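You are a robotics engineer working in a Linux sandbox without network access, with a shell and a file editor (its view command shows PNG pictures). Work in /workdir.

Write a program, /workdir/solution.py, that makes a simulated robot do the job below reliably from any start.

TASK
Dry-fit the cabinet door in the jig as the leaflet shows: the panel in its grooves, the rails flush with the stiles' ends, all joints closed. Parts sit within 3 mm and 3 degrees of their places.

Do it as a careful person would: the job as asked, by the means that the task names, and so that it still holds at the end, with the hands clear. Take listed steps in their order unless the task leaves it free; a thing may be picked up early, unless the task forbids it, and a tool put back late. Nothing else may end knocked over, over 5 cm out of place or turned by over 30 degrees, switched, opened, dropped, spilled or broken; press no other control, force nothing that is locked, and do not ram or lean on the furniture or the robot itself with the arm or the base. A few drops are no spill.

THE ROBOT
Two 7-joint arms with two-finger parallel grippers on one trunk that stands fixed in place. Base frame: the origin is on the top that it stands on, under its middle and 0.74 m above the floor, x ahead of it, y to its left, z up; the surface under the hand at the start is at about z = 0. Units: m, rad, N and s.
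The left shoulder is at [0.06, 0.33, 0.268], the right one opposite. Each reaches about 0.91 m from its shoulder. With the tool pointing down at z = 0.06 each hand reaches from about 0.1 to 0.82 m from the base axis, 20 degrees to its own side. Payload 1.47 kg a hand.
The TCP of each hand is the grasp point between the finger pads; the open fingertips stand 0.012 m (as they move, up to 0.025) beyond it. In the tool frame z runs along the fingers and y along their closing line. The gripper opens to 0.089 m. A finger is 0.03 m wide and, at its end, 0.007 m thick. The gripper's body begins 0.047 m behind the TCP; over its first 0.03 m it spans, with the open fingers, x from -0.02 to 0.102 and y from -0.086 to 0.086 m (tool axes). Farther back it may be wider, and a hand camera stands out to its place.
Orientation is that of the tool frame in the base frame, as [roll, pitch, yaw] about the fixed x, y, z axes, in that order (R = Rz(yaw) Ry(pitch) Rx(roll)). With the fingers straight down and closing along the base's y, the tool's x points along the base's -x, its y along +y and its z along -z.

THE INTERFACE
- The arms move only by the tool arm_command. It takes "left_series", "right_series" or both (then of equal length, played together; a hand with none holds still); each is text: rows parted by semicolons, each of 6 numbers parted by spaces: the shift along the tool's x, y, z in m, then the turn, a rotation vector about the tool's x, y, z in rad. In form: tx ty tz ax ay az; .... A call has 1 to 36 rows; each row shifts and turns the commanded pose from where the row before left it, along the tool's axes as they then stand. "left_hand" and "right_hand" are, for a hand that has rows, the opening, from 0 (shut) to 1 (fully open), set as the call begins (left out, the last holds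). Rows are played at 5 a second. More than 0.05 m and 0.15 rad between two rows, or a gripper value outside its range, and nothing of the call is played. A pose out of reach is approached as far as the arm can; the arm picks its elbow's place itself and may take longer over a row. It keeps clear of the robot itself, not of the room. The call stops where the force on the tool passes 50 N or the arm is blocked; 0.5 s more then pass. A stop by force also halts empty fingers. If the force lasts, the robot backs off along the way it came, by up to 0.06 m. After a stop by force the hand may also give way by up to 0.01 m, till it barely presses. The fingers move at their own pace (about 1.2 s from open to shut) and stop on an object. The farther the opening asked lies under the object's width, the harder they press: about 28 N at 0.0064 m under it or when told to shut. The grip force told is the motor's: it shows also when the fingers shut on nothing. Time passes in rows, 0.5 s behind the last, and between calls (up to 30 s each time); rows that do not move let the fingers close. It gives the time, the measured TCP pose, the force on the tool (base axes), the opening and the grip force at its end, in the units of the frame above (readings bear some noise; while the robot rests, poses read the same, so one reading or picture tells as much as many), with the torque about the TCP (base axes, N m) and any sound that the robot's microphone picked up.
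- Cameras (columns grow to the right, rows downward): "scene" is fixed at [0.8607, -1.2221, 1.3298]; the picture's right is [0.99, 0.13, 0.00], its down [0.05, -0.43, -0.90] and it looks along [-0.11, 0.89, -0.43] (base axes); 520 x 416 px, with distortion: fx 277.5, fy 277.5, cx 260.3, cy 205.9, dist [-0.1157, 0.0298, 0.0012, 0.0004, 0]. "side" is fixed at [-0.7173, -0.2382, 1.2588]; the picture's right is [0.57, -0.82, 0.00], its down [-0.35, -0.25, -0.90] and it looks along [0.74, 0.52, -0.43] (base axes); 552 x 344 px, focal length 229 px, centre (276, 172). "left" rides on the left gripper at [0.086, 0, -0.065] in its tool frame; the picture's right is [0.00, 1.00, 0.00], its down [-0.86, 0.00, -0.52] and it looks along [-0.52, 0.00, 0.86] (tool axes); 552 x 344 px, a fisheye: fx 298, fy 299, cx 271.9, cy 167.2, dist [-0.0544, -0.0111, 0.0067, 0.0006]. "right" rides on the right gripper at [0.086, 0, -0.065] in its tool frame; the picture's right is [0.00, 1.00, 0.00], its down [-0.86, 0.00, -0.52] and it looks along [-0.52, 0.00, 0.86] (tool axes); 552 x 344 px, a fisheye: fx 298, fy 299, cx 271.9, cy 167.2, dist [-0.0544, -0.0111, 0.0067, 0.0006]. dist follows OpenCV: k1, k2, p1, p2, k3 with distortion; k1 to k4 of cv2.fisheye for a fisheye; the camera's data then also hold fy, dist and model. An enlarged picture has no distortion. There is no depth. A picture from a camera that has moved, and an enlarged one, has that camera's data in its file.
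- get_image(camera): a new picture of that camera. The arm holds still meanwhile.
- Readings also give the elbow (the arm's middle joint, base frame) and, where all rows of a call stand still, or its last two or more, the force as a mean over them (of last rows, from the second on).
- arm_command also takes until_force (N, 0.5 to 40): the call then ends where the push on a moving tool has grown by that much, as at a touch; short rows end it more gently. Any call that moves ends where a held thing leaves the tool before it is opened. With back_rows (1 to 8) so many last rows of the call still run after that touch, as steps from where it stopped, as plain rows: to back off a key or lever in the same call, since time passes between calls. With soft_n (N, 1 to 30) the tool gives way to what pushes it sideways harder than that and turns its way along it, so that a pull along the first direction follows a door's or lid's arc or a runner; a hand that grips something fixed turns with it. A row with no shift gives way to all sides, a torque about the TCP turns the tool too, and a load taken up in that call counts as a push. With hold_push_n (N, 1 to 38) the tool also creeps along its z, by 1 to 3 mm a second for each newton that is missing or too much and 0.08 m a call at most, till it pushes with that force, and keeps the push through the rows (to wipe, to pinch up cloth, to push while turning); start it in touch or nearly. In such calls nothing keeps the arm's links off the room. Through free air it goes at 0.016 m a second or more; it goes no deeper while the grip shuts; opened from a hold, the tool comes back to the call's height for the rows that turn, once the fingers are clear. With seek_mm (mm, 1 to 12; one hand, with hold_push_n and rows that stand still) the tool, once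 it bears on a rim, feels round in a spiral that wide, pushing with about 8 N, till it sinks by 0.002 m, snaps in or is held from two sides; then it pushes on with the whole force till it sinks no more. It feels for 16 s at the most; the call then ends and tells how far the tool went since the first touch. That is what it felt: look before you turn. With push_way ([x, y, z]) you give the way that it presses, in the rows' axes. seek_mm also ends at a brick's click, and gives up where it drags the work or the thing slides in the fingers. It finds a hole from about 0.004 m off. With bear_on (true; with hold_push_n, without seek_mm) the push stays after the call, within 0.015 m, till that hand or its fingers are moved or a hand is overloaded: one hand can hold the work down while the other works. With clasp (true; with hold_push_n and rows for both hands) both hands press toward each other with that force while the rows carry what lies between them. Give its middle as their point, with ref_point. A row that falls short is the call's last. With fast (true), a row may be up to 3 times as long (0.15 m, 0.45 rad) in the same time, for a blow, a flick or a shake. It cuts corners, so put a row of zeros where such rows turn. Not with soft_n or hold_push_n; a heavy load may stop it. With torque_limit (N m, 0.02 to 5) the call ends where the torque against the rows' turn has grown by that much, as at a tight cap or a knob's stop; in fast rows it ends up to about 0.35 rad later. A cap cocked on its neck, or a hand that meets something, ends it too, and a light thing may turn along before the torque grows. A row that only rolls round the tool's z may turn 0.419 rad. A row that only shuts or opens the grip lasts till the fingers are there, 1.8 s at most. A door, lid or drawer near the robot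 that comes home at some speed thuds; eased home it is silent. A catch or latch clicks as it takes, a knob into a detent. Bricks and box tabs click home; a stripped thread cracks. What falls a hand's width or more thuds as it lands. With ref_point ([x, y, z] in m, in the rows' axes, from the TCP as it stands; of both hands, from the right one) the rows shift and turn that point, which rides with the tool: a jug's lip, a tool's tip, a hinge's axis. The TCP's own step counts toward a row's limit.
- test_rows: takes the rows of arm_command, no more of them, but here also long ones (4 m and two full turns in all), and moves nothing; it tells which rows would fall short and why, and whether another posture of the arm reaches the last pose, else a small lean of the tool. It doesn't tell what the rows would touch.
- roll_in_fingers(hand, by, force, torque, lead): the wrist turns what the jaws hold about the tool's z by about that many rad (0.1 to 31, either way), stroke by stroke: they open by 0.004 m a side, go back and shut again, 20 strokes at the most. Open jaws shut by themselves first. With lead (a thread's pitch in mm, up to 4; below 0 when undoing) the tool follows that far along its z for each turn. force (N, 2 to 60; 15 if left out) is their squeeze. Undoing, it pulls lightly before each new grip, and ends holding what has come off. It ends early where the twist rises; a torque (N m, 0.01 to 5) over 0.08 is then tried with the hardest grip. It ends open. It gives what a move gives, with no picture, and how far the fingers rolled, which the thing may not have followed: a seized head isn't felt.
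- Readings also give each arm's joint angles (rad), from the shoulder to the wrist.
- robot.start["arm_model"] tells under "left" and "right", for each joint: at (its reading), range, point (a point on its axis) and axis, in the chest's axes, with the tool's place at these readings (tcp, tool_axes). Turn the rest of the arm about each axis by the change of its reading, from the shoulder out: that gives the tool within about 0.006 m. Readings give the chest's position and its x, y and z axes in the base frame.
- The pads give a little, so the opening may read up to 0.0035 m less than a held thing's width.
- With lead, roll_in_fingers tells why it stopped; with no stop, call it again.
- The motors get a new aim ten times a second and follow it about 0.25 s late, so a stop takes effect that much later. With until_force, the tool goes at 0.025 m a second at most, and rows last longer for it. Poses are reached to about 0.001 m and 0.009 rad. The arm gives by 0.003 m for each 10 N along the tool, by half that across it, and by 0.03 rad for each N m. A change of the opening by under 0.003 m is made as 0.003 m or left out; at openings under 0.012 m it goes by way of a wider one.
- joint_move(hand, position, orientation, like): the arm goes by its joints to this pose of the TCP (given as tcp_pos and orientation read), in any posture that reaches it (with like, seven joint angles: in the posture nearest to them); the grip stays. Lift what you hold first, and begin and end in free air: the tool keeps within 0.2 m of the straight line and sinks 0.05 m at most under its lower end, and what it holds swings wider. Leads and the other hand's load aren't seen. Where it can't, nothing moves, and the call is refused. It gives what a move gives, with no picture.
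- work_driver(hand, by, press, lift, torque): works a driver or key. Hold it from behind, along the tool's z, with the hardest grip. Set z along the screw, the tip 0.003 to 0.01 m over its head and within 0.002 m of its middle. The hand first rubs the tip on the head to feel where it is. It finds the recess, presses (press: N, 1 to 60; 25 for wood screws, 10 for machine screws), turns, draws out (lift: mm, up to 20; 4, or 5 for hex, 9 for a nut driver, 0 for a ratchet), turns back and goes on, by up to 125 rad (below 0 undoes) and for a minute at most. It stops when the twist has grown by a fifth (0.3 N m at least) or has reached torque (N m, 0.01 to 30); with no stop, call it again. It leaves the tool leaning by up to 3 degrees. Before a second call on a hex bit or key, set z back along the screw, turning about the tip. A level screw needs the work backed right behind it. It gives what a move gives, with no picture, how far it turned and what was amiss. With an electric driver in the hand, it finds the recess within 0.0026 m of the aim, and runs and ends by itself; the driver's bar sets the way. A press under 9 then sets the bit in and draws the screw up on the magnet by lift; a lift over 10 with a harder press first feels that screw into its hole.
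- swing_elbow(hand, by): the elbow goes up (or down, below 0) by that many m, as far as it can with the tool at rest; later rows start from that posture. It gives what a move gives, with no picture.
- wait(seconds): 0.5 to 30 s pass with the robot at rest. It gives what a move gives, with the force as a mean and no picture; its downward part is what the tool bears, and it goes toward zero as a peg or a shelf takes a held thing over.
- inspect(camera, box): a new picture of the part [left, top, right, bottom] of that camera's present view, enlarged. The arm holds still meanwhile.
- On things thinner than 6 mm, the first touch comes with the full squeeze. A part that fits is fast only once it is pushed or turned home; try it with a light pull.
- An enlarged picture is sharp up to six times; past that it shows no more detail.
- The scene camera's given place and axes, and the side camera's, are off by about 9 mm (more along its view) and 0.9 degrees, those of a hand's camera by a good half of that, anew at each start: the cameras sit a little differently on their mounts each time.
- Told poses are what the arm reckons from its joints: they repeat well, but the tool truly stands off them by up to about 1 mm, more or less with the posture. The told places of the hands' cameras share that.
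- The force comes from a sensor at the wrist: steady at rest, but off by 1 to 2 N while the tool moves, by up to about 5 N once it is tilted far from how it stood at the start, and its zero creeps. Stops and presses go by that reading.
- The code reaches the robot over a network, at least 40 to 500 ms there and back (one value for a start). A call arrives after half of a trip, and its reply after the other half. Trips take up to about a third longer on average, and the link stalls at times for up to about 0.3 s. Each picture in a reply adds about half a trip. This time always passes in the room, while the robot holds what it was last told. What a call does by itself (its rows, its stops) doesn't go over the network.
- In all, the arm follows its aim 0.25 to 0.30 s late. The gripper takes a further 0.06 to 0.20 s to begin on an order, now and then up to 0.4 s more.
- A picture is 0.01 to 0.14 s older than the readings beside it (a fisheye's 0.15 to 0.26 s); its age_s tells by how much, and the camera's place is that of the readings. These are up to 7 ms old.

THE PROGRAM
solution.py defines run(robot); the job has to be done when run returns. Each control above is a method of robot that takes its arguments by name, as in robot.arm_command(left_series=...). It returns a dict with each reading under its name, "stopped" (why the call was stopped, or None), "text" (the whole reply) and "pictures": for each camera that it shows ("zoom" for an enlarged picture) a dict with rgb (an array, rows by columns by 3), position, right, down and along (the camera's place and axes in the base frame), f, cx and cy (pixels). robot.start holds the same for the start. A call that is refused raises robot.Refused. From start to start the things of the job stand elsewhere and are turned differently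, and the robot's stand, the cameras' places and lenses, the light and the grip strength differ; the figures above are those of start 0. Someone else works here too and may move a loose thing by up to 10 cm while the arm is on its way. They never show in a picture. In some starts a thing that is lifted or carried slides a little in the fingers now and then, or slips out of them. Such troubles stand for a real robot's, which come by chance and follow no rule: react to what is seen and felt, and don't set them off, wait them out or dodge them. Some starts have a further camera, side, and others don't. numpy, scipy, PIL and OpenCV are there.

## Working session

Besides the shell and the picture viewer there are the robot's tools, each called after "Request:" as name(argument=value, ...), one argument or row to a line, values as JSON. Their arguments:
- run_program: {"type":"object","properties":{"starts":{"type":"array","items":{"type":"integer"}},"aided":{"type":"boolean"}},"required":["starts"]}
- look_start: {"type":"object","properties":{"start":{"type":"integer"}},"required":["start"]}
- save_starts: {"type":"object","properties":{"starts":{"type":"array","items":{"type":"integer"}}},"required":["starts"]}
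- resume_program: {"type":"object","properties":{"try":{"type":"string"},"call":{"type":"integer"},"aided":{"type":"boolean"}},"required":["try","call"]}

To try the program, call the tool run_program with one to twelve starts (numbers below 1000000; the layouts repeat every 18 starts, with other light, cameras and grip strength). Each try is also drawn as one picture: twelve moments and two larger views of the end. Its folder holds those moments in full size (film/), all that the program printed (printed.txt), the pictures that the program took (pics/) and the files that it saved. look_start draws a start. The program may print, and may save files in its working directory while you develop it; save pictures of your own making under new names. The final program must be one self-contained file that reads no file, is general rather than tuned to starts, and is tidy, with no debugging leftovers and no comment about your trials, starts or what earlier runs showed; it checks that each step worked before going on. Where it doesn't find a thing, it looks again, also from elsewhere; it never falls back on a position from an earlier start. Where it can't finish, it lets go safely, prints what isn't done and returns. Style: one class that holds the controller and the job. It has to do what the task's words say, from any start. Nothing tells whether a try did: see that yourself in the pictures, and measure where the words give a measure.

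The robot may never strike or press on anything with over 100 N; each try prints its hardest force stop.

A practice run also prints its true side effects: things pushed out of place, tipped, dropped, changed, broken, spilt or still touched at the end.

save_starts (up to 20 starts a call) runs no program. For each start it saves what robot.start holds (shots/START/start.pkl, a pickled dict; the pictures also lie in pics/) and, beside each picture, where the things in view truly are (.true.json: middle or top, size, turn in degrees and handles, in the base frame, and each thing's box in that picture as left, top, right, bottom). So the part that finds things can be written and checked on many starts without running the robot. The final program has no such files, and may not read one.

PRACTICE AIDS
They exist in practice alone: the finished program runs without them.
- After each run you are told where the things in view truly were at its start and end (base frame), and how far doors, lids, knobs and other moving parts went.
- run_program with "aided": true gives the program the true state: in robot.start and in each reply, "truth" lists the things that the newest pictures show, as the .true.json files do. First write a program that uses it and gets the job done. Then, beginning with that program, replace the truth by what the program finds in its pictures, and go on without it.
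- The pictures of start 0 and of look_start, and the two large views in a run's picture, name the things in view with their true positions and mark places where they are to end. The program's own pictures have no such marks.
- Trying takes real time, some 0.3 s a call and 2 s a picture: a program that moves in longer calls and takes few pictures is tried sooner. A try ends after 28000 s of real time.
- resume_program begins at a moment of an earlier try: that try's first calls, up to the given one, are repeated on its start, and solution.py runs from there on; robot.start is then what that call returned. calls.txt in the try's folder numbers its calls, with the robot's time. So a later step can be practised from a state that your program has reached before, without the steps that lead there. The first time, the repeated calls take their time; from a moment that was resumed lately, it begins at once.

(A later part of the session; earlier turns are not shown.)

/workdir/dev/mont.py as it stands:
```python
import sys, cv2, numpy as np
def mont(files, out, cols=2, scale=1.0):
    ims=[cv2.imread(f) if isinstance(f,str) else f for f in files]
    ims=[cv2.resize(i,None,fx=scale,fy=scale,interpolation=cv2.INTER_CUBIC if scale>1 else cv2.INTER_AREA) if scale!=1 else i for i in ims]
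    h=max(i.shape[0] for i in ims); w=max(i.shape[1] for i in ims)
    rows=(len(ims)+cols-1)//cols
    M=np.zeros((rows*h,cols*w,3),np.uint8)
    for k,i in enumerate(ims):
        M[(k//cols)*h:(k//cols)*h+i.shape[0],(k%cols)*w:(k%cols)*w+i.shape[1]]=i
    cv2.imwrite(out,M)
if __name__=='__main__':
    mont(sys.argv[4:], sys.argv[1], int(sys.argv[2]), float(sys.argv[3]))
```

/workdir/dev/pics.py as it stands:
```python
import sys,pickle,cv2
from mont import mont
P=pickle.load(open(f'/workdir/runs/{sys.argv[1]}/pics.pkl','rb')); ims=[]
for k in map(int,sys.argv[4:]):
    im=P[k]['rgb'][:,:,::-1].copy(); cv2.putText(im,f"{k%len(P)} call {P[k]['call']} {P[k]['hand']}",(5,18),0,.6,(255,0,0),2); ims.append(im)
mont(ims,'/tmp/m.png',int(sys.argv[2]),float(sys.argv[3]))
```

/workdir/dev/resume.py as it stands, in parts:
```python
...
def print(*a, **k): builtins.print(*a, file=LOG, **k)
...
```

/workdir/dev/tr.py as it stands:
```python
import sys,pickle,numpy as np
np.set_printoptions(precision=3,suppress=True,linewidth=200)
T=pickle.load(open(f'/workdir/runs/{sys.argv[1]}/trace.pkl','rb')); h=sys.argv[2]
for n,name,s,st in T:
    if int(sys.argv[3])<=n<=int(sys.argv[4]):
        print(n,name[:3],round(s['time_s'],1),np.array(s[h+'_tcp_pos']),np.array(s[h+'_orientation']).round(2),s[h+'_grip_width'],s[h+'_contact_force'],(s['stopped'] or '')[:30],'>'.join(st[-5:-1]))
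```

View /tmp/m.png

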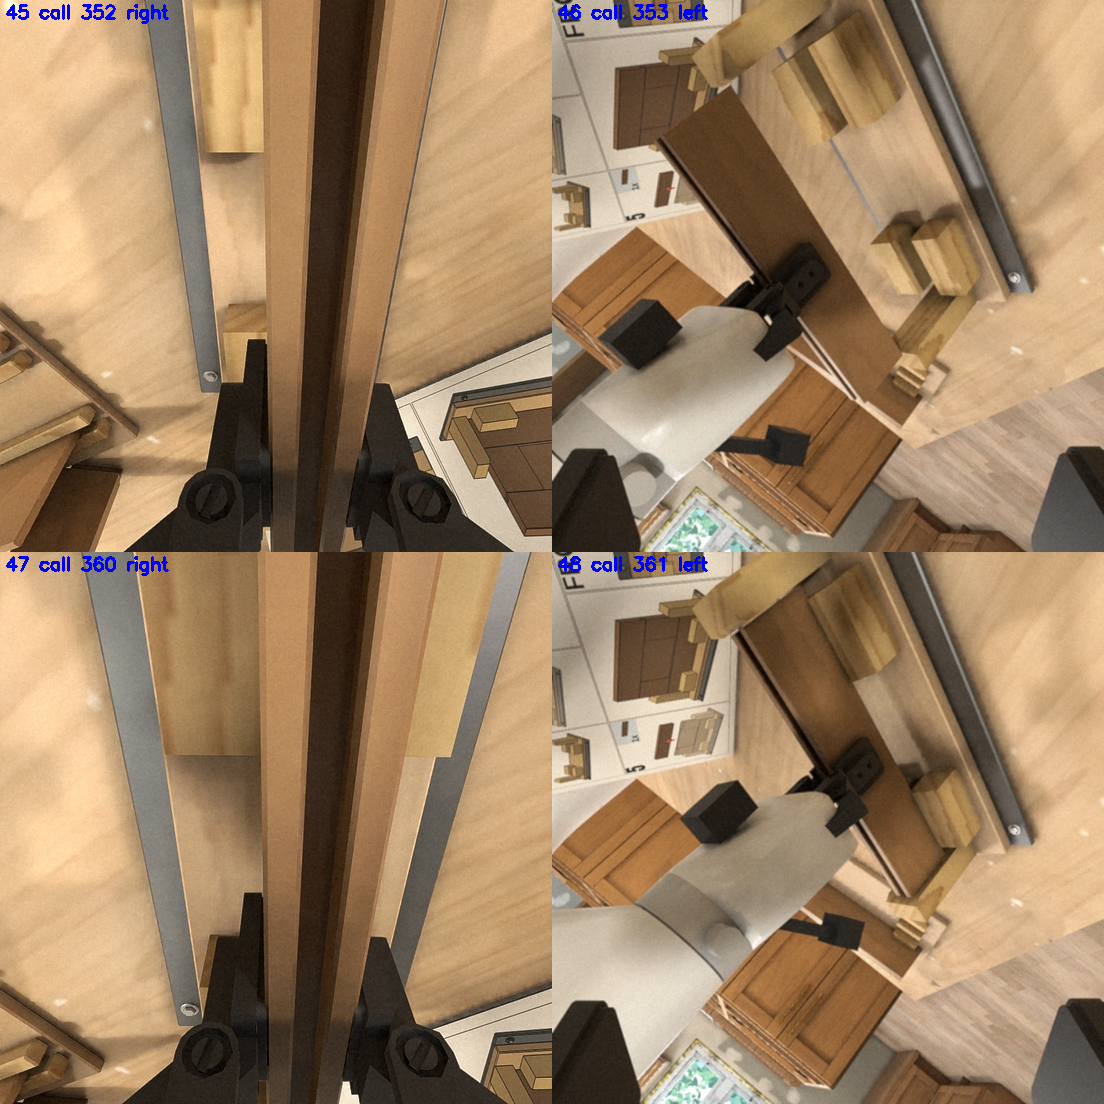

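```bash
cd /workdir && sed -n 1,8p runs/050_start348/log.txt | cut -c1-200; grep -n "def jig_shape" -A22 src/10_shape.py; grep -n "def part_kinds" -A28 src/10_shape.py; grep -n "" runs/050_start342/log.txt | cut -c1-170 | grep "calib\|lower\|short\|Setback\|weight\|bottom stile r\| panel [lr] "
```

```text
<0><1><2><3>calibrate right 0.81 [ 0.4461  0.0358 -0.665 ] [-5.6 -1.1 5.4|3 -7 5]
<4><5>find leaflet 0.76 [0.1682 0.0027 1.5131]
<6><7><8>find rod over the left arm 0.64 [ 0.0031  0.527  -0.0105]
<9><10>find leaflet 0.78 [ 0.1972 -0.0575  1.617 ]
<11><12>find leaflet 0.77 [0.1683 0.0045 1.4981]
<13><14><15><16>calibrate left 0.76 [ 0.4466  0.0369 -0.6527] [-1.5 3.6 5.0|-10 8 -0]
<17><18><19><20>   find stile [0.25, 0.21]
   find stile [0.25, 0.21]
48:    def jig_shape(self):
49-        """Steel plate, wooden base, two end posts and four cheeks; x runs along the door."""
50-        prisms = [self.block(-145, 145, -70, 70, 0, 8), self.block(-145, 145, -50, 50, 8, 20)]
51-        for a in (1, -1):
52-            post = np.array([(121, 20), (145, 20), (145, 110), (125, 110), (121, 102)])
53-            cheek = np.array([(10, 20), (40, 20), (40, 50), (13, 50), (10, 45.7)])
54-            prisms.append(self.prism(post * [a, 1], 1, -19, 19))
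55-            prisms += [self.prism(cheek * [b, 1], 0, 50 * a, 110 * a) for b in (1, -1)]
56-        return self.shape(prisms, 0.006)
57-
58-    def board_shapes(self):
59-        """The two boards on which the parts were laid out; their slots run along x."""
60-        signs = (1, -1)
61-        cleats = [self.block(70 * a, 110 * a, y * b, (y + 9) * b, 9, 21)
62-                  for a in signs for b in signs for y in (14.5, 46.5)]
63-        strips = [self.block(-90, 90, y * b, (y + 11.5) * b, 9, 23) for b in signs for y in (29.5, 49)]
64-        return (self.shape([self.block(-130, 130, -75, 75, 0, 9), *cleats], 0.006),
65-                self.shape([self.block(-95, 95, -85, 85, 0, 9), *strips], 0.006))
66-
67-    def part_kinds(self):
68-        """The door's parts about their middles, standing as in the jig. A stile's groove is up, a rail's toward -x."""
69-        tenons = [(3.1, 45), (1.8, 47.3), (-1.8, 47.3), (-3.1, 45), (-3.1, -45), (-1.8, -47.3), (1.8, -47.3), (3.1, -45)]
70-        stile = [self.block(-120, 120, -9.5, 9.5, -28.5, 18.5)]
67:    def part_kinds(self):
68-        """The door's parts about their middles, standing as in the jig. A stile's groove is up, a rail's toward -x."""
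69-        tenons = [(3.1, 45), (1.8, 47.3), (-1.8, 47.3), (-3.1, 45), (-3.1, -45), (-1.8, -47.3), (1.8, -47.3), (3.1, -45)]
70-        stile = [self.block(-120, 120, -9.5, 9.5, -28.5, 18.5)]
71-        rail = [self.block(-18.5, 28.5, -9.5, 9.5, -38, 38), self.prism(tenons, 0, -18.5, 28.5)]
72-        for b in (1, -1):
73-            stile.append(self.block(-120, 120, 3.55 * b, 9.5 * b, 18.5, 28.5))
74-            rail.append(self.block(-28.5, -18.5, 3.55 * b, 9.5 * b, -38, 38))
75-        panel = [self.block(-71.7, 71.7, -2.7, 2.7, -46.7, 46.7)]
76-        same, about_x, about_y, about_z = [frame(turn=turn) for turn in np.pi * np.eye(4, 3, -1)]
77-        by_a_tenon = [frame([0, 0, z]) @ turn for z in (0, 0.01, -0.01) for turn in (same, about_z)]
78-        by_a_lip = [frame([0, 0, z]) @ turn for z in (0, 0.007, -0.007) for turn in (same, about_x)]
79-        stile_groove = [(x, 0, 28.5) for x in range(-110, 111, 10)]
80-        rail_groove = [(-28.5, 0, z) for z in range(-33, 34, 3)]
81-        return (self.kind('stile', stile, (240, 19, 57), [same, about_z], by_a_lip, stile_groove),
82-                self.kind('rail', rail, (57, 19, 76), [same, about_x], by_a_tenon, rail_groove),
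83-                self.kind('panel', panel, (144, 6, 94), [same, about_x, about_y, about_z], [same], []))
84-
85-    def kind(self, name, prisms, size, alike, confused, groove):
86-        """A kind of part, with points along its groove's mouth.
87-
88-        alike are the turns that leave it unchanged, confused the moves that leave it looking much the same.
89-        """
90-        shape = self.shape(prisms)
91-        marks = [np.linspace(-half, half, 2 * int(half / 0.016) + 3)[1::2] for half in shape.high]
92-        shape.filling, shape.groove = np.array(list(itertools.product(*marks))), np.reshape(groove, (-1, 3)) / 1000
93-        kind = Record(name=name, shape=shape, size=np.array(size) / 1000,
94-                      alike=np.array(alike), confused=np.array(confused))
95-        kind.grasps = self.grasps(kind)
1:<0><1><2><3>calibrate right 0.8 [0.4662 0.0209 1.344 ] [1.7 -6.4 -1.1|-9 -2 14]
6:<13><14><15><16>calibrate left 0.77 [0.4674 0.02   1.3753] [2.6 -3.3 -1.8|-6 14 -15]
15:289 bottom stile r w19 o[27, 45] t[ 0  0 25] lean0 c25 None
19:   weight stile 2.2 False
21:305 Setback: the stile slipped out of the right hand.
28:   weight stile 1.9 False
34:   lower 0 0 [-0.9 0.4 -25.8|-0 -1 -0] [-0.3, -0.7, -0.4] [-0.03, 0.05, -0.05] True
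35:<46><47>(jig 0.73)   gauge 0.71 [0.41, 0.79] slip [-0.4 -0.0 -0.3|0 7 -0] short 26.2
38:   lower 0 0 [-1.4 0.4 -27.0|-1 0 4] [-0.9, 0.9, -0.3] [-0.2, -0.09, -0.16] True
39:<52><53>(jig 0.67)   gauge 0.78 [0.41, 0.72] slip [0.3 -0.2 -0.8|0 -29 -3] short 29.0
43:   lower 0 1 [-0.8 -0.3 -23.8|-7 5 15] [0.8, 0.9, -2.0] [0.02, -0.06, -0.22] True
44:<60><61>(jig 0.67)   gauge 0.77 [0.42, 0.72] slip [-0.7 0.1 0.5|-1 -35 -1] short 28.9
47:   lower 0 -1 [-1.0 0.5 -25.6|-6 5 2] [0.0, 0.4, -1.1] [-0.06, -0.02, 0.03] True
48:<66><67>(jig 0.73)   gauge 0.78 [0.42, 0.79] slip [0.2 0.3 -1.0|-0 1 -0] short 25.1
52:   lower 1 0 [-1.9 0.1 -31.5|3 3 -2] [-0.7, -2.2, -1.2] [-0.14, -0.02, 0.01] True
53:<74><75>(jig 0.68)   gauge 0.77 [0.41, 0.71] slip [-0.5 0.1 -0.5|1 -22 -0] short 33.0
56:   lower -1 0 [-3.0 0.2 -25.9|-2 3 10] [-0.3, 3.4, -0.7] [0.0, -0.02, -0.08] True
57:<80><81>(jig 0.68)   gauge 0.77 [0.46, 0.72] slip [-3.8 -0.2 -1.1|0 -49 -2] short 30.6
58:542 Setback: the bottom stile does not go in.
61:587 bottom stile r w19 o[45, 45] t[ 0  0 10] lean0 c3 None
65:   weight stile 1.6 False
67:602 Setback: the stile slipped out of the right hand.
70:653 bottom stile r w19 o[45, 45] t[ 0  0 10] lean0 c3 None
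74:   weight stile 1.3 False
79:   lower 0 0 [0.2 0.1 -1.5|-1 -9 3] [-0.2, 1.7, 1.3] [-0.36, -0.04, -0.37] True
86:   weight rail 0.8 False
92:   lower 0 0 [-0.1 -0.3 0.2|-1 -2 -1] [0.2, 0.3, 2.2] [-0.08, 0.11, 0.03] True
100:   weight rail 0.7 False
101:873 Setback: the rail slipped out of the left hand.
108:976 Setback: no rail can be grasped.
127:1312 Setback: no rail can be grasped.
157:   weight rail 0.4 False
158:1721 Setback: the rail slipped out of the left hand.
168:   weight rail 0.8 False
177:   lower 0 0 [-0.9 -0.0 0.7|2 4 1] [-1.2, 1.9, 7.2] [-0.01, 0.56, 0.02] False
182:1947 panel l w6 o[32, 32] t[-22   0 -28] lean14 c7 None
186:   weight panel 0.6 False
190:   lower 0 0 [-23.1 -0.8 -80.7|5 5 -4] [2.1, 1.5, 2.9] [-0.35, 0.38, 0.12] True
191:<251><252>(jig 0.78)   gauge 0.64 [0.74, 0.75] slip [0.3 -0.2 0.1|1 -0 2] short 83.1
194:   lower 0 0 [-24.8 -0.9 -82.6|2 3 -7] [2.2, 1.5, 3.0] [-0.27, 0.37, 0.13] True
195:<257><258>(jig 0.61)   gauge 0.66 [0.74, 0.52] slip [-0.3 0.0 -0.4|2 -1 -0] short 85.8
198:   lower 0 1 [-23.5 -1.4 -80.8|2 2 -0] [2.2, 1.1, 3.1] [-0.36, 0.39, 0.13] True
199:<263><264>(jig 0.76)   gauge 0.67 [0.73, 0.74] slip [0.8 -0.1 0.4|3 2 2] short 82.9
202:   lower 0 -1 [-23.7 -2.4 -80.5|8 7 0] [2.3, 1.5, 2.7] [-0.46, 0.41, 0.13] True
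203:<269><270>(jig 0.77)   gauge 0.63 [0.79, 0.74] slip [0.1 -0.0 -0.5|1 13 -1] short 84.3
206:   lower 1 0 [-23.8 -1.9 -82.9|-6 3 -4] [2.0, 1.2, 3.2] [-0.37, 0.39, 0.12] True
207:<275><276>(jig 0.62)   gauge 0.68 [0.75, 0.52] slip [-0.2 0.1 -0.6|-0 -0 -0] short 85.8
210:   lower -1 0 [-22.2 -2.2 -79.4|4 0 -5] [2.3, 0.7, 3.0] [-0.34, 0.34, 0.14] True
211:<281><282>(jig 0.78)   gauge 0.63 [0.73, 0.75] slip [-1.2 -0.1 -0.6|1 -14 2] short 83.3
212:2111 Setback: the panel does not go in.
213:2142 Setback: the panel slipped out of the left hand.
```

```bash
cd /workdir; cat > /tmp/a.py <<'E'
import glob,re,os
for d in sorted(glob.glob('/workdir/runs/04[3579]_*')+glob.glob('/workdir/runs/050_*')):
    if not os.path.exists(d+'/log.txt'): continue
    L=open(d+'/log.txt').read()
    c=re.findall(r'calibrate (\w+) ([\d.]+) \[([^\]]*)\] \[[^|]*\|([^\]]*)\]',L)[:2]
    if len(c)<2: continue
    y=[float(x[2].split()[2]) for x in c]
    low=re.findall(r'lower (-?\d) (-?\d) \[\S+ \S+ (\S+)\|[^\]]*\] \[[^\]]*\] \[[^,]*, [^,]*, ([^\]]*)\]',L)
    print(d[-12:],'dyaw',round((y[1]-y[0])*1000),'rz',[x[3].split()[2] for x in c],'lowers',len(low),'shorts',len([s for s in re.findall(r'short (\S+)',L) if float(s)>1.5]),'tz',low[0][3] if low else '')
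E
dev/py /tmp/a.py; sed -n 1,135p src/40_fit.py
```

```text
047_start324 dyaw 10 rz ['-6', '2'] lowers 5 shorts 0 tz -0.01
047_start325 dyaw -14 rz ['-5', '1'] lowers 5 shorts 0 tz -0.03
047_start326 dyaw -4 rz ['-3', '-9'] lowers 5 shorts 0 tz -0.03
047_start327 dyaw 15 rz ['14', '5'] lowers 7 shorts 1 tz -0.08
047_start328 dyaw 4 rz ['4', '-8'] lowers 5 shorts 0 tz 0.01
047_start329 dyaw -1 rz ['-3', '1'] lowers 3 shorts 1 tz 0.02
047_start330 dyaw 13 rz ['6', '-2'] lowers 5 shorts 0 tz -0.07
047_start331 dyaw 10 rz ['-5', '-4'] lowers 5 shorts 0 tz -0.01
049_start332 dyaw 13 rz ['3', '-13'] lowers 5 shorts 0 tz -0.05
049_start333 dyaw -10 rz ['4', '4'] lowers 2 shorts 0 tz -0.03
049_start334 dyaw 12 rz ['6', '-6'] lowers 5 shorts 0 tz -0.01
049_start335 dyaw -8 rz ['-5', '-1'] lowers 5 shorts 0 tz -0.01
049_start336 dyaw -5 rz ['-16', '-4'] lowers 5 shorts 0 tz 0.0
049_start337 dyaw -21 rz ['-9', '4'] lowers 5 shorts 0 tz 0.16
049_start338 dyaw 16 rz ['-6', '-2'] lowers 6 shorts 1 tz -0.35
049_start339 dyaw 10 rz ['5', '7'] lowers 2 shorts 0 tz 0.02
050_start340 dyaw -12 rz ['-1', '10'] lowers 5 shorts 0 tz -0.03
050_start341 dyaw 13 rz ['2', '-4'] lowers 5 shorts 0 tz -0.03
050_start342 dyaw 31 rz ['14', '-15'] lowers 15 shorts 12 tz -0.05
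050_start343 dyaw 14 rz ['-6', '-8'] lowers 4 shorts 0 tz 0.08
050_start344 dyaw 5 rz ['1', '-8'] lowers 5 shorts 0 tz 0.09
050_start345 dyaw -3 rz ['-9', '-11'] lowers 5 shorts 0 tz -0.03
050_start346 dyaw 3 rz ['4', '-2'] lowers 5 shorts 0 tz 0.04
050_start347 dyaw -10 rz ['-10', '7'] lowers 5 shorts 0 tz -0.01
050_start348 dyaw 12 rz ['5', '-0'] lowers 17 shorts 12 tz -0.05
050_start349 dyaw 11 rz ['7', '-6'] lowers 5 shorts 0 tz -0.08
050_start350 dyaw 12 rz ['5', '-4'] lowers 5 shorts 0 tz 0.02
050_start351 dyaw 5 rz ['9', '-9'] lowers 6 shorts 1 tz -0.04
    # ------------------------------------------------------------------ measuring

    def make_view(self, hand, picture):
        axes = Rotation.from_matrix(np.c_[picture['right'], picture['down'], picture['along']]).as_matrix()
        tone = cv2.GaussianBlur(np.log(picture['rgb'].astype(np.float32) + 20), (0, 0), 0.8)
        peer = self.OTHER[hand]
        middles, radii = self.body(peer, self.joints(peer))
        balls = np.unique(np.c_[middles[0, :6].reshape(-1, 3), radii[:6].ravel()], axis=0)
        fingers = Record(shape=Record(planes=self.hand(hand).shape.planes[:2]), pose=self.tool(hand))
        return Record(arm=self.arms[hand], told=frame(picture['position'], axes), pose=np.eye(4), tone=tone,
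                      focal=picture['f'], centre=np.array([picture['cx'], picture['cy']]) - 0.5,
                      hands=[fingers, self.hand(peer)], balls=balls, edges={})

    @staticmethod
    def camera(view):
        """Where the camera truly was: as told, corrected for its mount and for this one view."""
        return view.told @ view.arm.mount.pose @ view.pose

    def pixels(self, view, points):
        local = moved(inverse(self.camera(view)), points)
        return view.centre + view.focal * local[..., :2] / np.maximum(local[..., 2:], 1e-3)

    def visible(self, view, points, things):
        """Which points lie in the picture and behind neither these things nor the robot."""
        eye, pixels = self.camera(view)[:3, 3], self.pixels(view, points)
        seen = np.all((pixels > 5) & (pixels < np.array(view.tone.shape[1::-1]) - 6), 1)
        for thing in [*things, *view.hands]:
            seen[seen] = ~self.hidden(thing, eye, points[seen])
        rays, balls = points[seen] - eye, view.balls[:, :3] - eye
        along = unit(rays) @ balls.T
        hit = (length(balls) ** 2 - along ** 2 < view.balls[:, 3] ** 2) & (along > 0) & (along < length(rays)[:, None])
        seen[seen] = ~hit.any(1)
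        return seen

    def match(self, view, thing, chosen, reach):
        """For edge points of a thing: the edge's normal in the picture, and offset and strength of the nearest step.

        Reach and offset count in units of a pixel or, from close by, of the width of an eased edge.
        """
        points = moved(thing.pose, thing.shape.points[chosen])
        pixels = self.pixels(view, points)
        along = unit(self.pixels(view, points + 1e-3 * thing.shape.ways[chosen] @ thing.pose[:3, :3].T) - pixels)
        normal = along[:, ::-1] * [-1, 1]
        slack = np.hypot(0.9, 4e-4 * view.focal / length(points - self.camera(view)[:3, 3]).mean())
        reach = reach * slack
        marks = np.arange(-np.ceil(reach) - 2, np.ceil(reach) + 3)
        grid = (pixels[:, None] + marks[:, None] * normal[:, None]).astype(np.float32)
        along = along[:, None].astype(np.float32)
        profile = sum(cv2.remap(view.tone, grid + k * along, None, cv2.INTER_LINEAR, borderMode=cv2.BORDER_REPLICATE)
                      for k in (-3, -1.5, 0, 1.5, 3)) / 5
        slope = length(profile[:, 2:] - profile[:, :-2]) / 2
        before, at, after = slope[:, :-2], slope[:, 1:-1], slope[:, 2:]
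        peak = (at >= before) & (at > after) & (at > 0.012)
        offsets = marks[2:-2] + peak * 0.5 * (before - after) / np.minimum(before - 2 * at + after, -1e-9)
        strength = peak * np.minimum(at / 0.05, 1)
        best = np.arange(len(points)), (strength * np.exp(-0.5 * (offsets / (0.6 * reach)) ** 2)).argmax(1)
        return normal / slack, offsets[best] / slack, strength[best]

    def adjust(self, things, views, free, reaches, others=()):
        """Shift poses till the things' edges lie on the pictures' edges, looking less far each round.

        free lists (record, leeway of its six degrees of freedom); a record is a thing, a view or a camera mount.
        """
        leeway = np.concatenate([spread for _, spread in free]) + 1e-9
        total = np.zeros(len(leeway))
        for turn, reach in enumerate(reaches):
            if turn % 3 == 0:
                pairs = [(view, thing, self.visible(view, moved(thing.pose, thing.shape.points), [*things, *others]))
                         for view in views for thing in things]
            rows = []
            for view, thing, seen in pairs:
                if not seen.any():
                    continue
                normal, offset, weight = self.match(view, thing, seen, reach)
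                into = inverse(self.camera(view)) @ thing.pose
                own = thing.shape.points[seen]
                local = moved(into, own)
                slope = np.c_[normal, -np.sum(normal * local[:, :2], 1) / local[:, 2]] * view.focal / local[:, 2:]
                by_thing = np.c_[slope @ into[:3, :3], np.cross(own, slope @ into[:3, :3])]
                by_camera = -np.c_[slope, np.cross(local, slope)]
                blocks = [by_thing if who is thing else by_camera * (who is view or who is view.arm.mount)
                          for who, _ in free]
                rows.append(np.column_stack([*blocks, offset, weight]))
            if not rows:
                return
            rows = np.vstack(rows)
            slopes, offsets, step = rows[:, :-2], rows[:, -2], np.zeros(len(leeway))
            for width in (1, 0.5, 0.3, 0.25):
                weighted = slopes.T * rows[:, -1] ** 2 / (1 + ((offsets - slopes @ step) / (width * reach)) ** 2)
                weighted /= reach ** 2
                step = np.linalg.solve(weighted @ slopes + np.diag(leeway ** -2.0),
                                       weighted @ offsets - total / leeway ** 2)
            total += step
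            for (who, _), change in zip(free, step.reshape(-1, 6)):
                who.pose = who.pose @ frame(change[:3], change[3:])

    def tally(self, thing, views, others):
        """For each direction of a thing's edges: how many points the pictures bear out, and how many are visible."""
        hits, counts = np.zeros((2, 3))
        for view in views:
            seen = self.visible(view, moved(thing.pose, thing.shape.points), [thing, *others])
            if seen.any():
                _, offset, strength = self.match(view, thing, seen, 3)
                hits += strength * np.exp(-0.5 * (offset / 1.2) ** 2) @ thing.shape.ways[seen] ** 2
                counts += np.sum(thing.shape.ways[seen] ** 2, 0)
        return hits, counts

    def support(self, thing, views, others=()):
        """The share of a thing's visible edges that the pictures bear out; short edges count for more than their length."""
        hits, counts = self.tally(thing, views, others)
        return np.average(hits / (counts + 2), weights=np.sqrt(counts + 0.1))

    def evidence(self, part, views, others):
        """What speaks for a part's pose, to be weighed against another: edges found or missed, and shade in its groove."""
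        hits, counts = self.tally(part, views, others)
        lines = moved(part.pose, part.shape.groove + [[[0, y, 0]] for y in (0, 0.0065, -0.0065)])
        total = np.sum(hits - 0.45 * counts)
        for view in views:
            seen = self.visible(view, lines.reshape(-1, 3), [part, *others]).reshape(3, -1).all(0)
            if seen.any():
                pixels = self.pixels(view, lines[:, seen]).astype(np.float32)
                groove, *lips = cv2.remap(view.tone[..., 0], pixels, None, cv2.INTER_LINEAR)
                distinct = np.clip(length(pixels[1] - pixels[2]) - 5, 0, 12)
                total += distinct @ (np.clip(np.minimum(*lips) - groove, -0.2, 0.3) - 0.06)
        return total

    @staticmethod
    def edge_map(view, blur):
        """At half size and for eight directions: how near a pixel is to an edge that runs that way."""
        if blur not in view.edges:
            gx, gy = (cv2.Sobel(view.tone, cv2.CV_32F, k, 1 - k, scale=1 / 8) for k in (1, 0))
            xx, xy, yy = (cv2.GaussianBlur((a * b).sum(2), (0, 0), 1) for a, b in ((gx, gx), (gx, gy), (gy, gy)))
            angle, strength = np.arctan2(-2 * xy, yy - xx), np.sqrt(np.hypot(2 * xy, yy - xx))
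            ridge = cv2.Canny((gx * 4000).astype(np.int16), (gy * 4000).astype(np.int16), 36, 60, L2gradient=True) > 0
            maps = []
```

```bash
cd /workdir && grep -n "" runs/050_start342/log.txt | cut -c1-190 | sed -n '100,130p;150,192p' | grep -v "find panel\|find stile"; dev/py dev/pics.py 050_start342 2 1.0 251 252 257 258
```

```text
100:   weight rail 0.7 False
101:873 Setback: the rail slipped out of the left hand.
102:<131><132>(jig 0.76)   check bottom stile 0.68 [0.5 -0.0 -0.0|0 -0 0]
103:   check first rail 0.71 [-0.8 -0.1 -0.9|0 -10 0]
105:   find rail [0.76, 0.76, 0.76]
106:<137><138><139>   examine rail 0.72 [-1.6 -0.5 0.3|3 -1 19]
107:976 second rail None None
108:976 Setback: no rail can be grasped.
109:<140><141>(jig 0.68)   check bottom stile 0.49 [-0.5 -0.0 -0.0|0 -0 0]
110:   check first rail 0.7 [-0.9 -0.1 -0.1|0 -14 -0]
113:   find rail [0.71, 0.71, 0.71]
116:   find rail [0.71, 0.71, 0.71]
119:   find rail [0.7, 0.7, 0.7]
125:<170><171><172>   examine rail 0.68 [-1.4 0.2 -3.1|16 -5 22]
126:1312 second rail None None
127:1312 Setback: no rail can be grasped.
128:<173><174>(jig 0.75)   check bottom stile 0.72 [0.8 -0.0 -0.0|0 -0 0]
129:   check first rail 0.63 [0.1 -0.0 0.5|0 -0 -0]
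151:   find rail [0.75, 0.75, 0.75]
152:<210><211><212>   examine rail 0.77 [-1.1 -0.3 -0.2|-4 -2 -12]
153:1705 second rail l w57 o[73] t[ 0  6 -3] lean15 c14 r w19 o[45] t[ 0  0 17] lean0 c2
154:<213>   sight left 0.76 [-2.2 0.3 -1.1|-0 0 0]
155:<214>   sight left 0.81 [0.3 0.1 -0.5|-0 0 -0]
156:   gripped 0.0568 [2.2, 1.2, 2.2] [0.2 0.2 1.0|-1 1 3]
157:   weight rail 0.4 False
158:1721 Setback: the rail slipped out of the left hand.
159:<215><216>(jig 0.74)   check bottom stile 0.71 [0.7 -0.0 -0.0|0 -0 0]
160:   check first rail 0.62 [0.1 -0.0 0.4|0 -1 -0]
162:   find rail [0.73, 0.73, 0.73]
163:<221><222><223>   examine rail 0.73 [-1.0 -0.9 1.0|-11 2 19]
164:1835 second rail r w57 o[83] t[ 0 -4 -3] lean14 c15 l w19 o[45] t[ 0  0 17] lean0 c2
165:<224>   sight right 0.65 [-0.9 -0.2 -0.0|-0 0 -0]
166:<225>   sight right 0.62 [-0.1 -0.2 0.1|-0 0 -0]
167:   gripped 0.0568 [0.3, 2.1, 2.1] [-0.2 -0.3 -0.6|4 4 1]
168:   weight rail 0.8 False
169:<226>   sight left 0.79 [-0.3 -0.5 -0.7|2 2 12]
170:<227>   sight left 0.81 [-0.1 -0.2 -0.3|-2 -2 1]
171:   gripped 0.0191 [1.2, 1.6, 1.1] [-0.2 0.1 0.1|-3 3 4]
172:<228><229>(jig 0.79)   gauge 0.75 [0.84, 0.75] slip [0.7 -1.5 -1.9|-0 7 3] off [0.2 0.8 80.1|6 9 7]
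173:<230><231>(jig 0.79)   gauge 0.77 [0.85, 0.76] slip [-0.4 0.2 -5.5|-1 37 2] off [-0.2 0.3 -6.0|-3 41 -1]
174:<232><233>(jig 0.79)   gauge 0.78 [0.85, 0.75] slip [-0.2 0.0 -0.0|-1 -5 2] off [0.4 0.1 -0.5|-4 -7 3]
175:<234><235>(jig 0.79)   gauge 0.78 [0.86, 0.76] slip [0.1 -0.1 0.2|-0 -1 2] off [0.1 0.4 34.3|-1 -5 0]
176:<236><237>(jig 0.79)   gauge 0.79 [0.84, 0.76] slip [-0.6 0.0 -0.2|0 1 2] off [-0.1 -0.4 -0.1|6 2 1]
177:   lower 0 0 [-0.9 -0.0 0.7|2 4 1] [-1.2, 1.9, 7.2] [-0.01, 0.56, 0.02] False
178:<238><239>(jig 0.80)   check bottom stile 0.71 [0.3 0.0 -0.0|-0 0 -0]
179:   check first rail 0.66 [-0.2 0.0 -1.0|-0 -6 0]
180:   check second rail 0.76 [0.3 -0.2 -0.6|0 1 0]
181:<240><241><242>   examine panel 0.72 [1.7 0.4 -1.5|-7 -4 -0]
182:1947 panel l w6 o[32, 32] t[-22   0 -28] lean14 c7 None
183:<243>   sight left 0.73 [-0.2 1.2 0.0|0 -0 -0]
184:<244>   sight left 0.7 [-0.2 -0.2 0.1|0 -0 -0]
185:   gripped 0.0059 [1.6, 1.2, 1.7] [-0.5 -0.4 -0.2|-1 -1 -1]
186:   weight panel 0.6 False
187:<245><246>(jig 0.77)   gauge 0.69 [0.75, 0.74] slip [-5.5 0.3 26.6|-2 28 -4] off [-4.0 -1.2 -4.1|1 34 -0]
188:<247><248>(jig 0.77)   gauge 0.6 [0.78, 0.74] slip [-1.2 -0.0 3.9|0 -42 2] off [-1.8 0.5 3.7|-0 -44 2]
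189:<249><250>(jig 0.77)   gauge 0.66 [0.74, 0.74] slip [-0.1 0.0 0.3|1 3 2] off [0.0 -0.1 0.3|1 4 -2]
190:   lower 0 0 [-23.1 -0.8 -80.7|5 5 -4] [2.1, 1.5, 2.9] [-0.35, 0.38, 0.12] True
191:<251><252>(jig 0.78)   gauge 0.64 [0.74, 0.75] slip [0.3 -0.2 0.1|1 -0 2] short 83.1
192:<253><254>(jig 0.63)   gauge 0.72 [0.82, 0.52] slip [0.3 0.1 -0.9|-0 -20 -3] off [0.4 -0.7 -30.8|0 -19 7]
```

View /tmp/m.png

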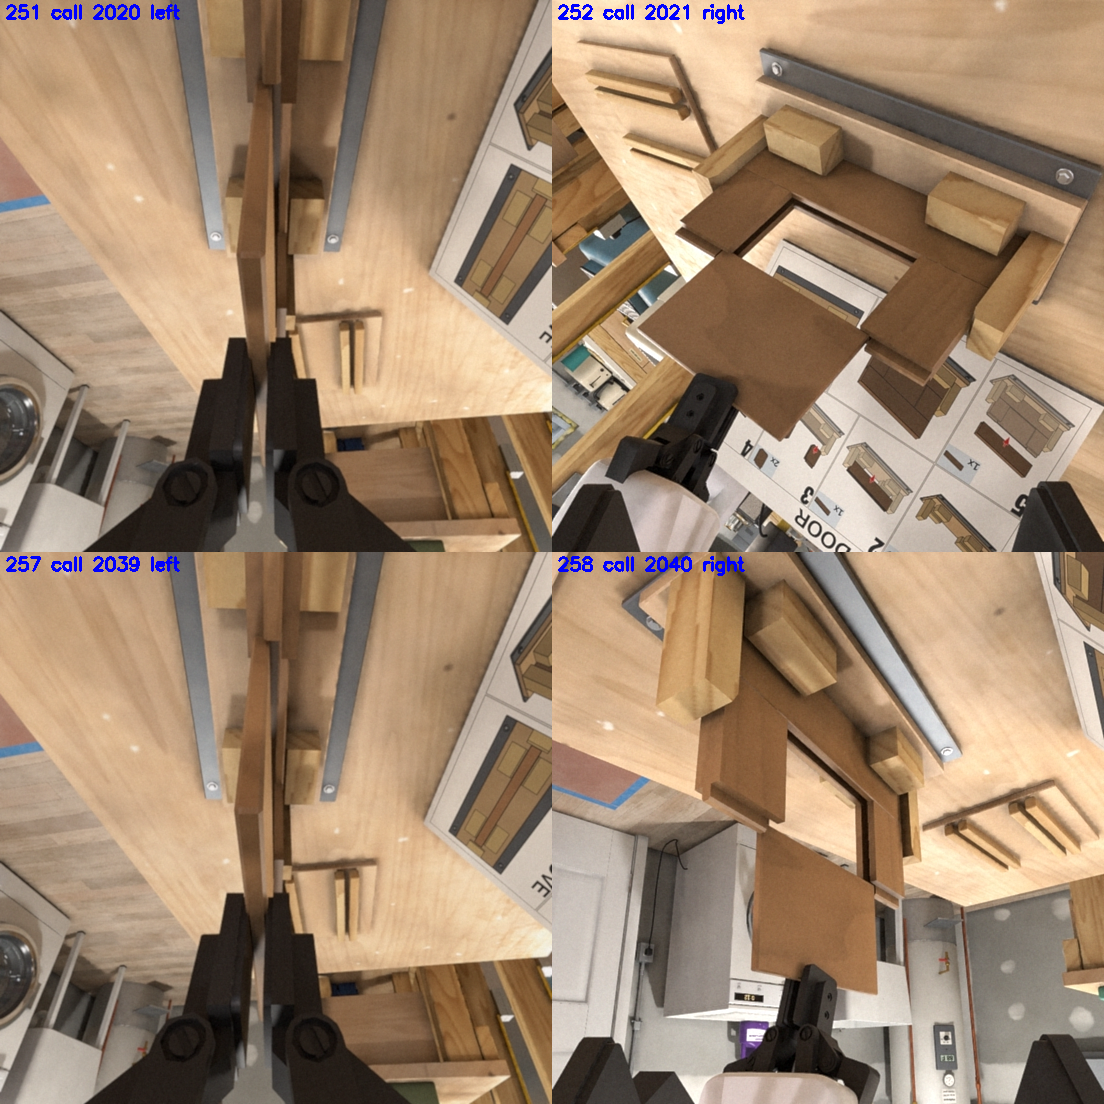

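```bash
cd /workdir && dev/py dev/tr.py 050_start342 left 1985 2143 | grep -v "follow" | awk 'NR<16 || NR>62' | cut -c1-200; sed -n 135,199p src/40_fit.py
```

```text
2006 wai 4320.2 [ 0.462 -0.003  0.279] [ 3.14  0.27 -1.77] 0.0059 [2.4, 1.2, 1.5]  lower>line_up>gauge>door_views
2009 arm 4322.4 [0.465 0.002 0.276] [ 3.14  0.23 -1.77] 0.0059 [2.4, 1.1, 1.6]  set_in>lower>line_up>feel
2010 wai 4323.5 [0.465 0.002 0.276] [ 3.14  0.23 -1.77] 0.0059 [2.3, 1.1, 1.5]  lower>line_up>gauge>door_views
2013 arm 4325.7 [0.464 0.001 0.279] [-3.14  0.28 -1.76] 0.0059 [2.4, 1.0, 1.7]  set_in>lower>line_up>feel
2014 wai 4326.8 [0.464 0.001 0.279] [-3.14  0.28 -1.76] 0.0059 [2.0, 1.2, 1.7]  lower>line_up>gauge>door_views
2017 arm 4328.4 [0.465 0.002 0.279] [ 3.14  0.27 -1.77] 0.0059 [2.3, 1.0, 1.7]  set_in>lower>line_up>feel
2018 arm 4332.0 [0.465 0.002 0.264] [-3.13  0.27 -1.76] 0.0059 [2.1, 1.5, 2.9] stopped in row 14 (left hand): fill>set_in>lower>feel
2019 wai 4333.1 [0.464 0.001 0.264] [-3.13  0.27 -1.76] 0.0059 [2.0, 1.1, 2.2]  set_in>lower>gauge>door_views
2022 arm 4336.4 [0.463 0.001 0.309] [-3.14  0.27 -1.77] 0.0059 [2.2, 0.9, 1.7]  set_in>lower>rise>feel
2029 wai 4356.6 [0.463 0.002 0.309] [-3.14  0.27 -1.77] 0.0059 [2.2, 0.8, 1.5]  lower>line_up>gauge>door_views
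2032 arm 4360.4 [0.465 0.    0.278] [-3.14  0.29 -1.76] 0.0059 [2.6, 1.0, 1.7]  set_in>lower>line_up>feel
2033 wai 4361.4 [0.465 0.    0.278] [-3.14  0.28 -1.76] 0.0059 [3.0, 1.2, 1.7]  lower>line_up>gauge>door_views
2036 arm 4363.1 [ 0.464 -0.001  0.277] [-3.14  0.3  -1.76] 0.0059 [2.3, 1.2, 1.7]  set_in>lower>line_up>feel
2037 arm 4366.4 [ 0.464 -0.001  0.265] [-3.13  0.29 -1.75] 0.0059 [2.2, 1.5, 3.0] stopped in row 13 (left hand): fill>set_in>lower>feel
2038 wai 4367.4 [ 0.465 -0.002  0.265] [-3.14  0.29 -1.76] 0.0059 [2.2, 1.3, 2.8]  set_in>lower>gauge>door_views
            maps = []
            for k in range(8):
                aligned, nearness = ridge & (np.cos(angle - k * np.pi / 4) > 0.8), 0
                for level in (0.015, 0.04):
                    away = cv2.distanceTransform(np.uint8(~(aligned & (strength > level))), cv2.DIST_L2, 3)[::2, ::2]
                    nearness = nearness + 0.5 * np.exp(-0.5 * np.minimum(away / blur, 9) ** 2)
                maps.append(np.pad(nearness[1:-1, 1:-1], 1))
            view.edges[blur] = np.array(maps)
        return view.edges[blur]

    def on_edges(self, view, points, ways, blur):
        """How well edge points with their directions fall on the picture's edges, from 0 to 1."""
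        edges, pixels = self.edge_map(view, blur), self.pixels(view, points)
        along = self.pixels(view, points + 1e-3 * ways) - pixels
        direction = np.rint(np.arctan2(along[..., 1], along[..., 0]) * 8 / np.pi).astype(int) % 8
        cell = np.clip(np.rint(pixels / 2), 0, np.array(edges.shape[:0:-1]) - 1).astype(int)
        return edges[direction, cell[..., 1], cell[..., 0]]

    @staticmethod
    def places(xs, ys, yaws):
        """A grid of poses on the bench."""
        poses = np.tile([frame(turn=[0, 0, yaw]) for yaw in yaws], (len(xs), len(ys), 1, 1, 1))
        poses[..., 0, 3], poses[..., 1, 3] = np.reshape(xs, (-1, 1, 1)), np.reshape(ys, (-1, 1))
        return poses.reshape(-1, 4, 4)

    def search(self, thing, views, places, leeway, others=()):
        """Put a thing at the best of these places, or leave it near its own; returns how well the pictures bear it out."""
        usual, scores = Record(shape=thing.shape, pose=places.mean(0) if thing.pose is None else thing.pose), 0
        for view in views:
            seen = self.visible(view, moved(usual.pose, thing.shape.points), [*others] + [usual] * (thing.pose is not None))
            if thing.pose is None:
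                seen &= ~self.hidden(Record(shape=thing.shape, pose=np.eye(4)), [0, 0, 9], thing.shape.points)
            sample = self.random.permutation(np.flatnonzero(seen))[:min(seen.sum() // 3, 50)]
            points, ways = thing.shape.points[sample], thing.shape.ways[sample]
            scores = scores + np.concatenate([
                self.on_edges(view, moved(some, points), ways @ some[:, :3, :3].transpose(0, 2, 1), 5).sum(1)
                for some in np.array_split(places, len(places) // 2000 + 1)])
        starts, found = [] if thing.pose is None else [thing.pose], []
        apart = max(0.01, length(thing.shape.high - thing.shape.low) / 35)
        for _ in range(6):
            starts.append(places[scores.argmax()])
            scores[length(moved(places - starts[-1], thing.shape.corners[:8])).max(1) < apart] = 0
        for thing.pose in starts:
            self.adjust([thing], views, [(thing, leeway)], (8, 6, 4, 3, 2, 2), others)
            found.append((self.support(thing, views, others), thing.pose))
        quality, thing.pose = max(found, key=lambda entry: entry[0] + 0.03 * (entry is found[0]))
        return quality

    def find_steel_plate(self, views):
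        """The place where two dark grey strips flank a wooden base."""
        grid = np.stack(np.meshgrid(np.arange(0, 1, 0.005), np.arange(-0.6, 0.6, 0.005), 0.008, indexing='ij'), -1)
        steel = 0
        for view in views:
            usual = np.median(view.tone, (0, 1))
            grey = view.tone[..., 0] - view.tone[..., 2] < usual[0] - usual[2] - 0.22
            dark = view.tone[..., 1] < usual[1] - 0.2
            layers = np.dstack([grey & dark, grey]).astype(np.float32)
            steel = steel + cv2.remap(layers, self.pixels(view, grid[:, :, 0]).astype(np.float32), None, cv2.INTER_LINEAR)
        steel = cv2.GaussianBlur(steel, (0, 0), 1)
        places = self.places(np.arange(0.33, 0.68, 0.008), np.arange(-0.25, 0.3, 0.008), np.arange(0, np.pi, 0.05))
        scores = 0
        for y, layer, sign in ((0.06, 0, 1), (-0.06, 0, 1), (0, 1, -1), (0.09, 0, -0.5), (-0.09, 0, -0.5)):
            cell = np.rint(moved(places, np.linspace([-0.135, y, 0], [0.135, y, 0], 10)) / 0.005).astype(int)
            scores = scores + sign * steel[cell[..., 0], cell[..., 1] + 120, layer].sum(1)
        return places[scores.argmax()]
```

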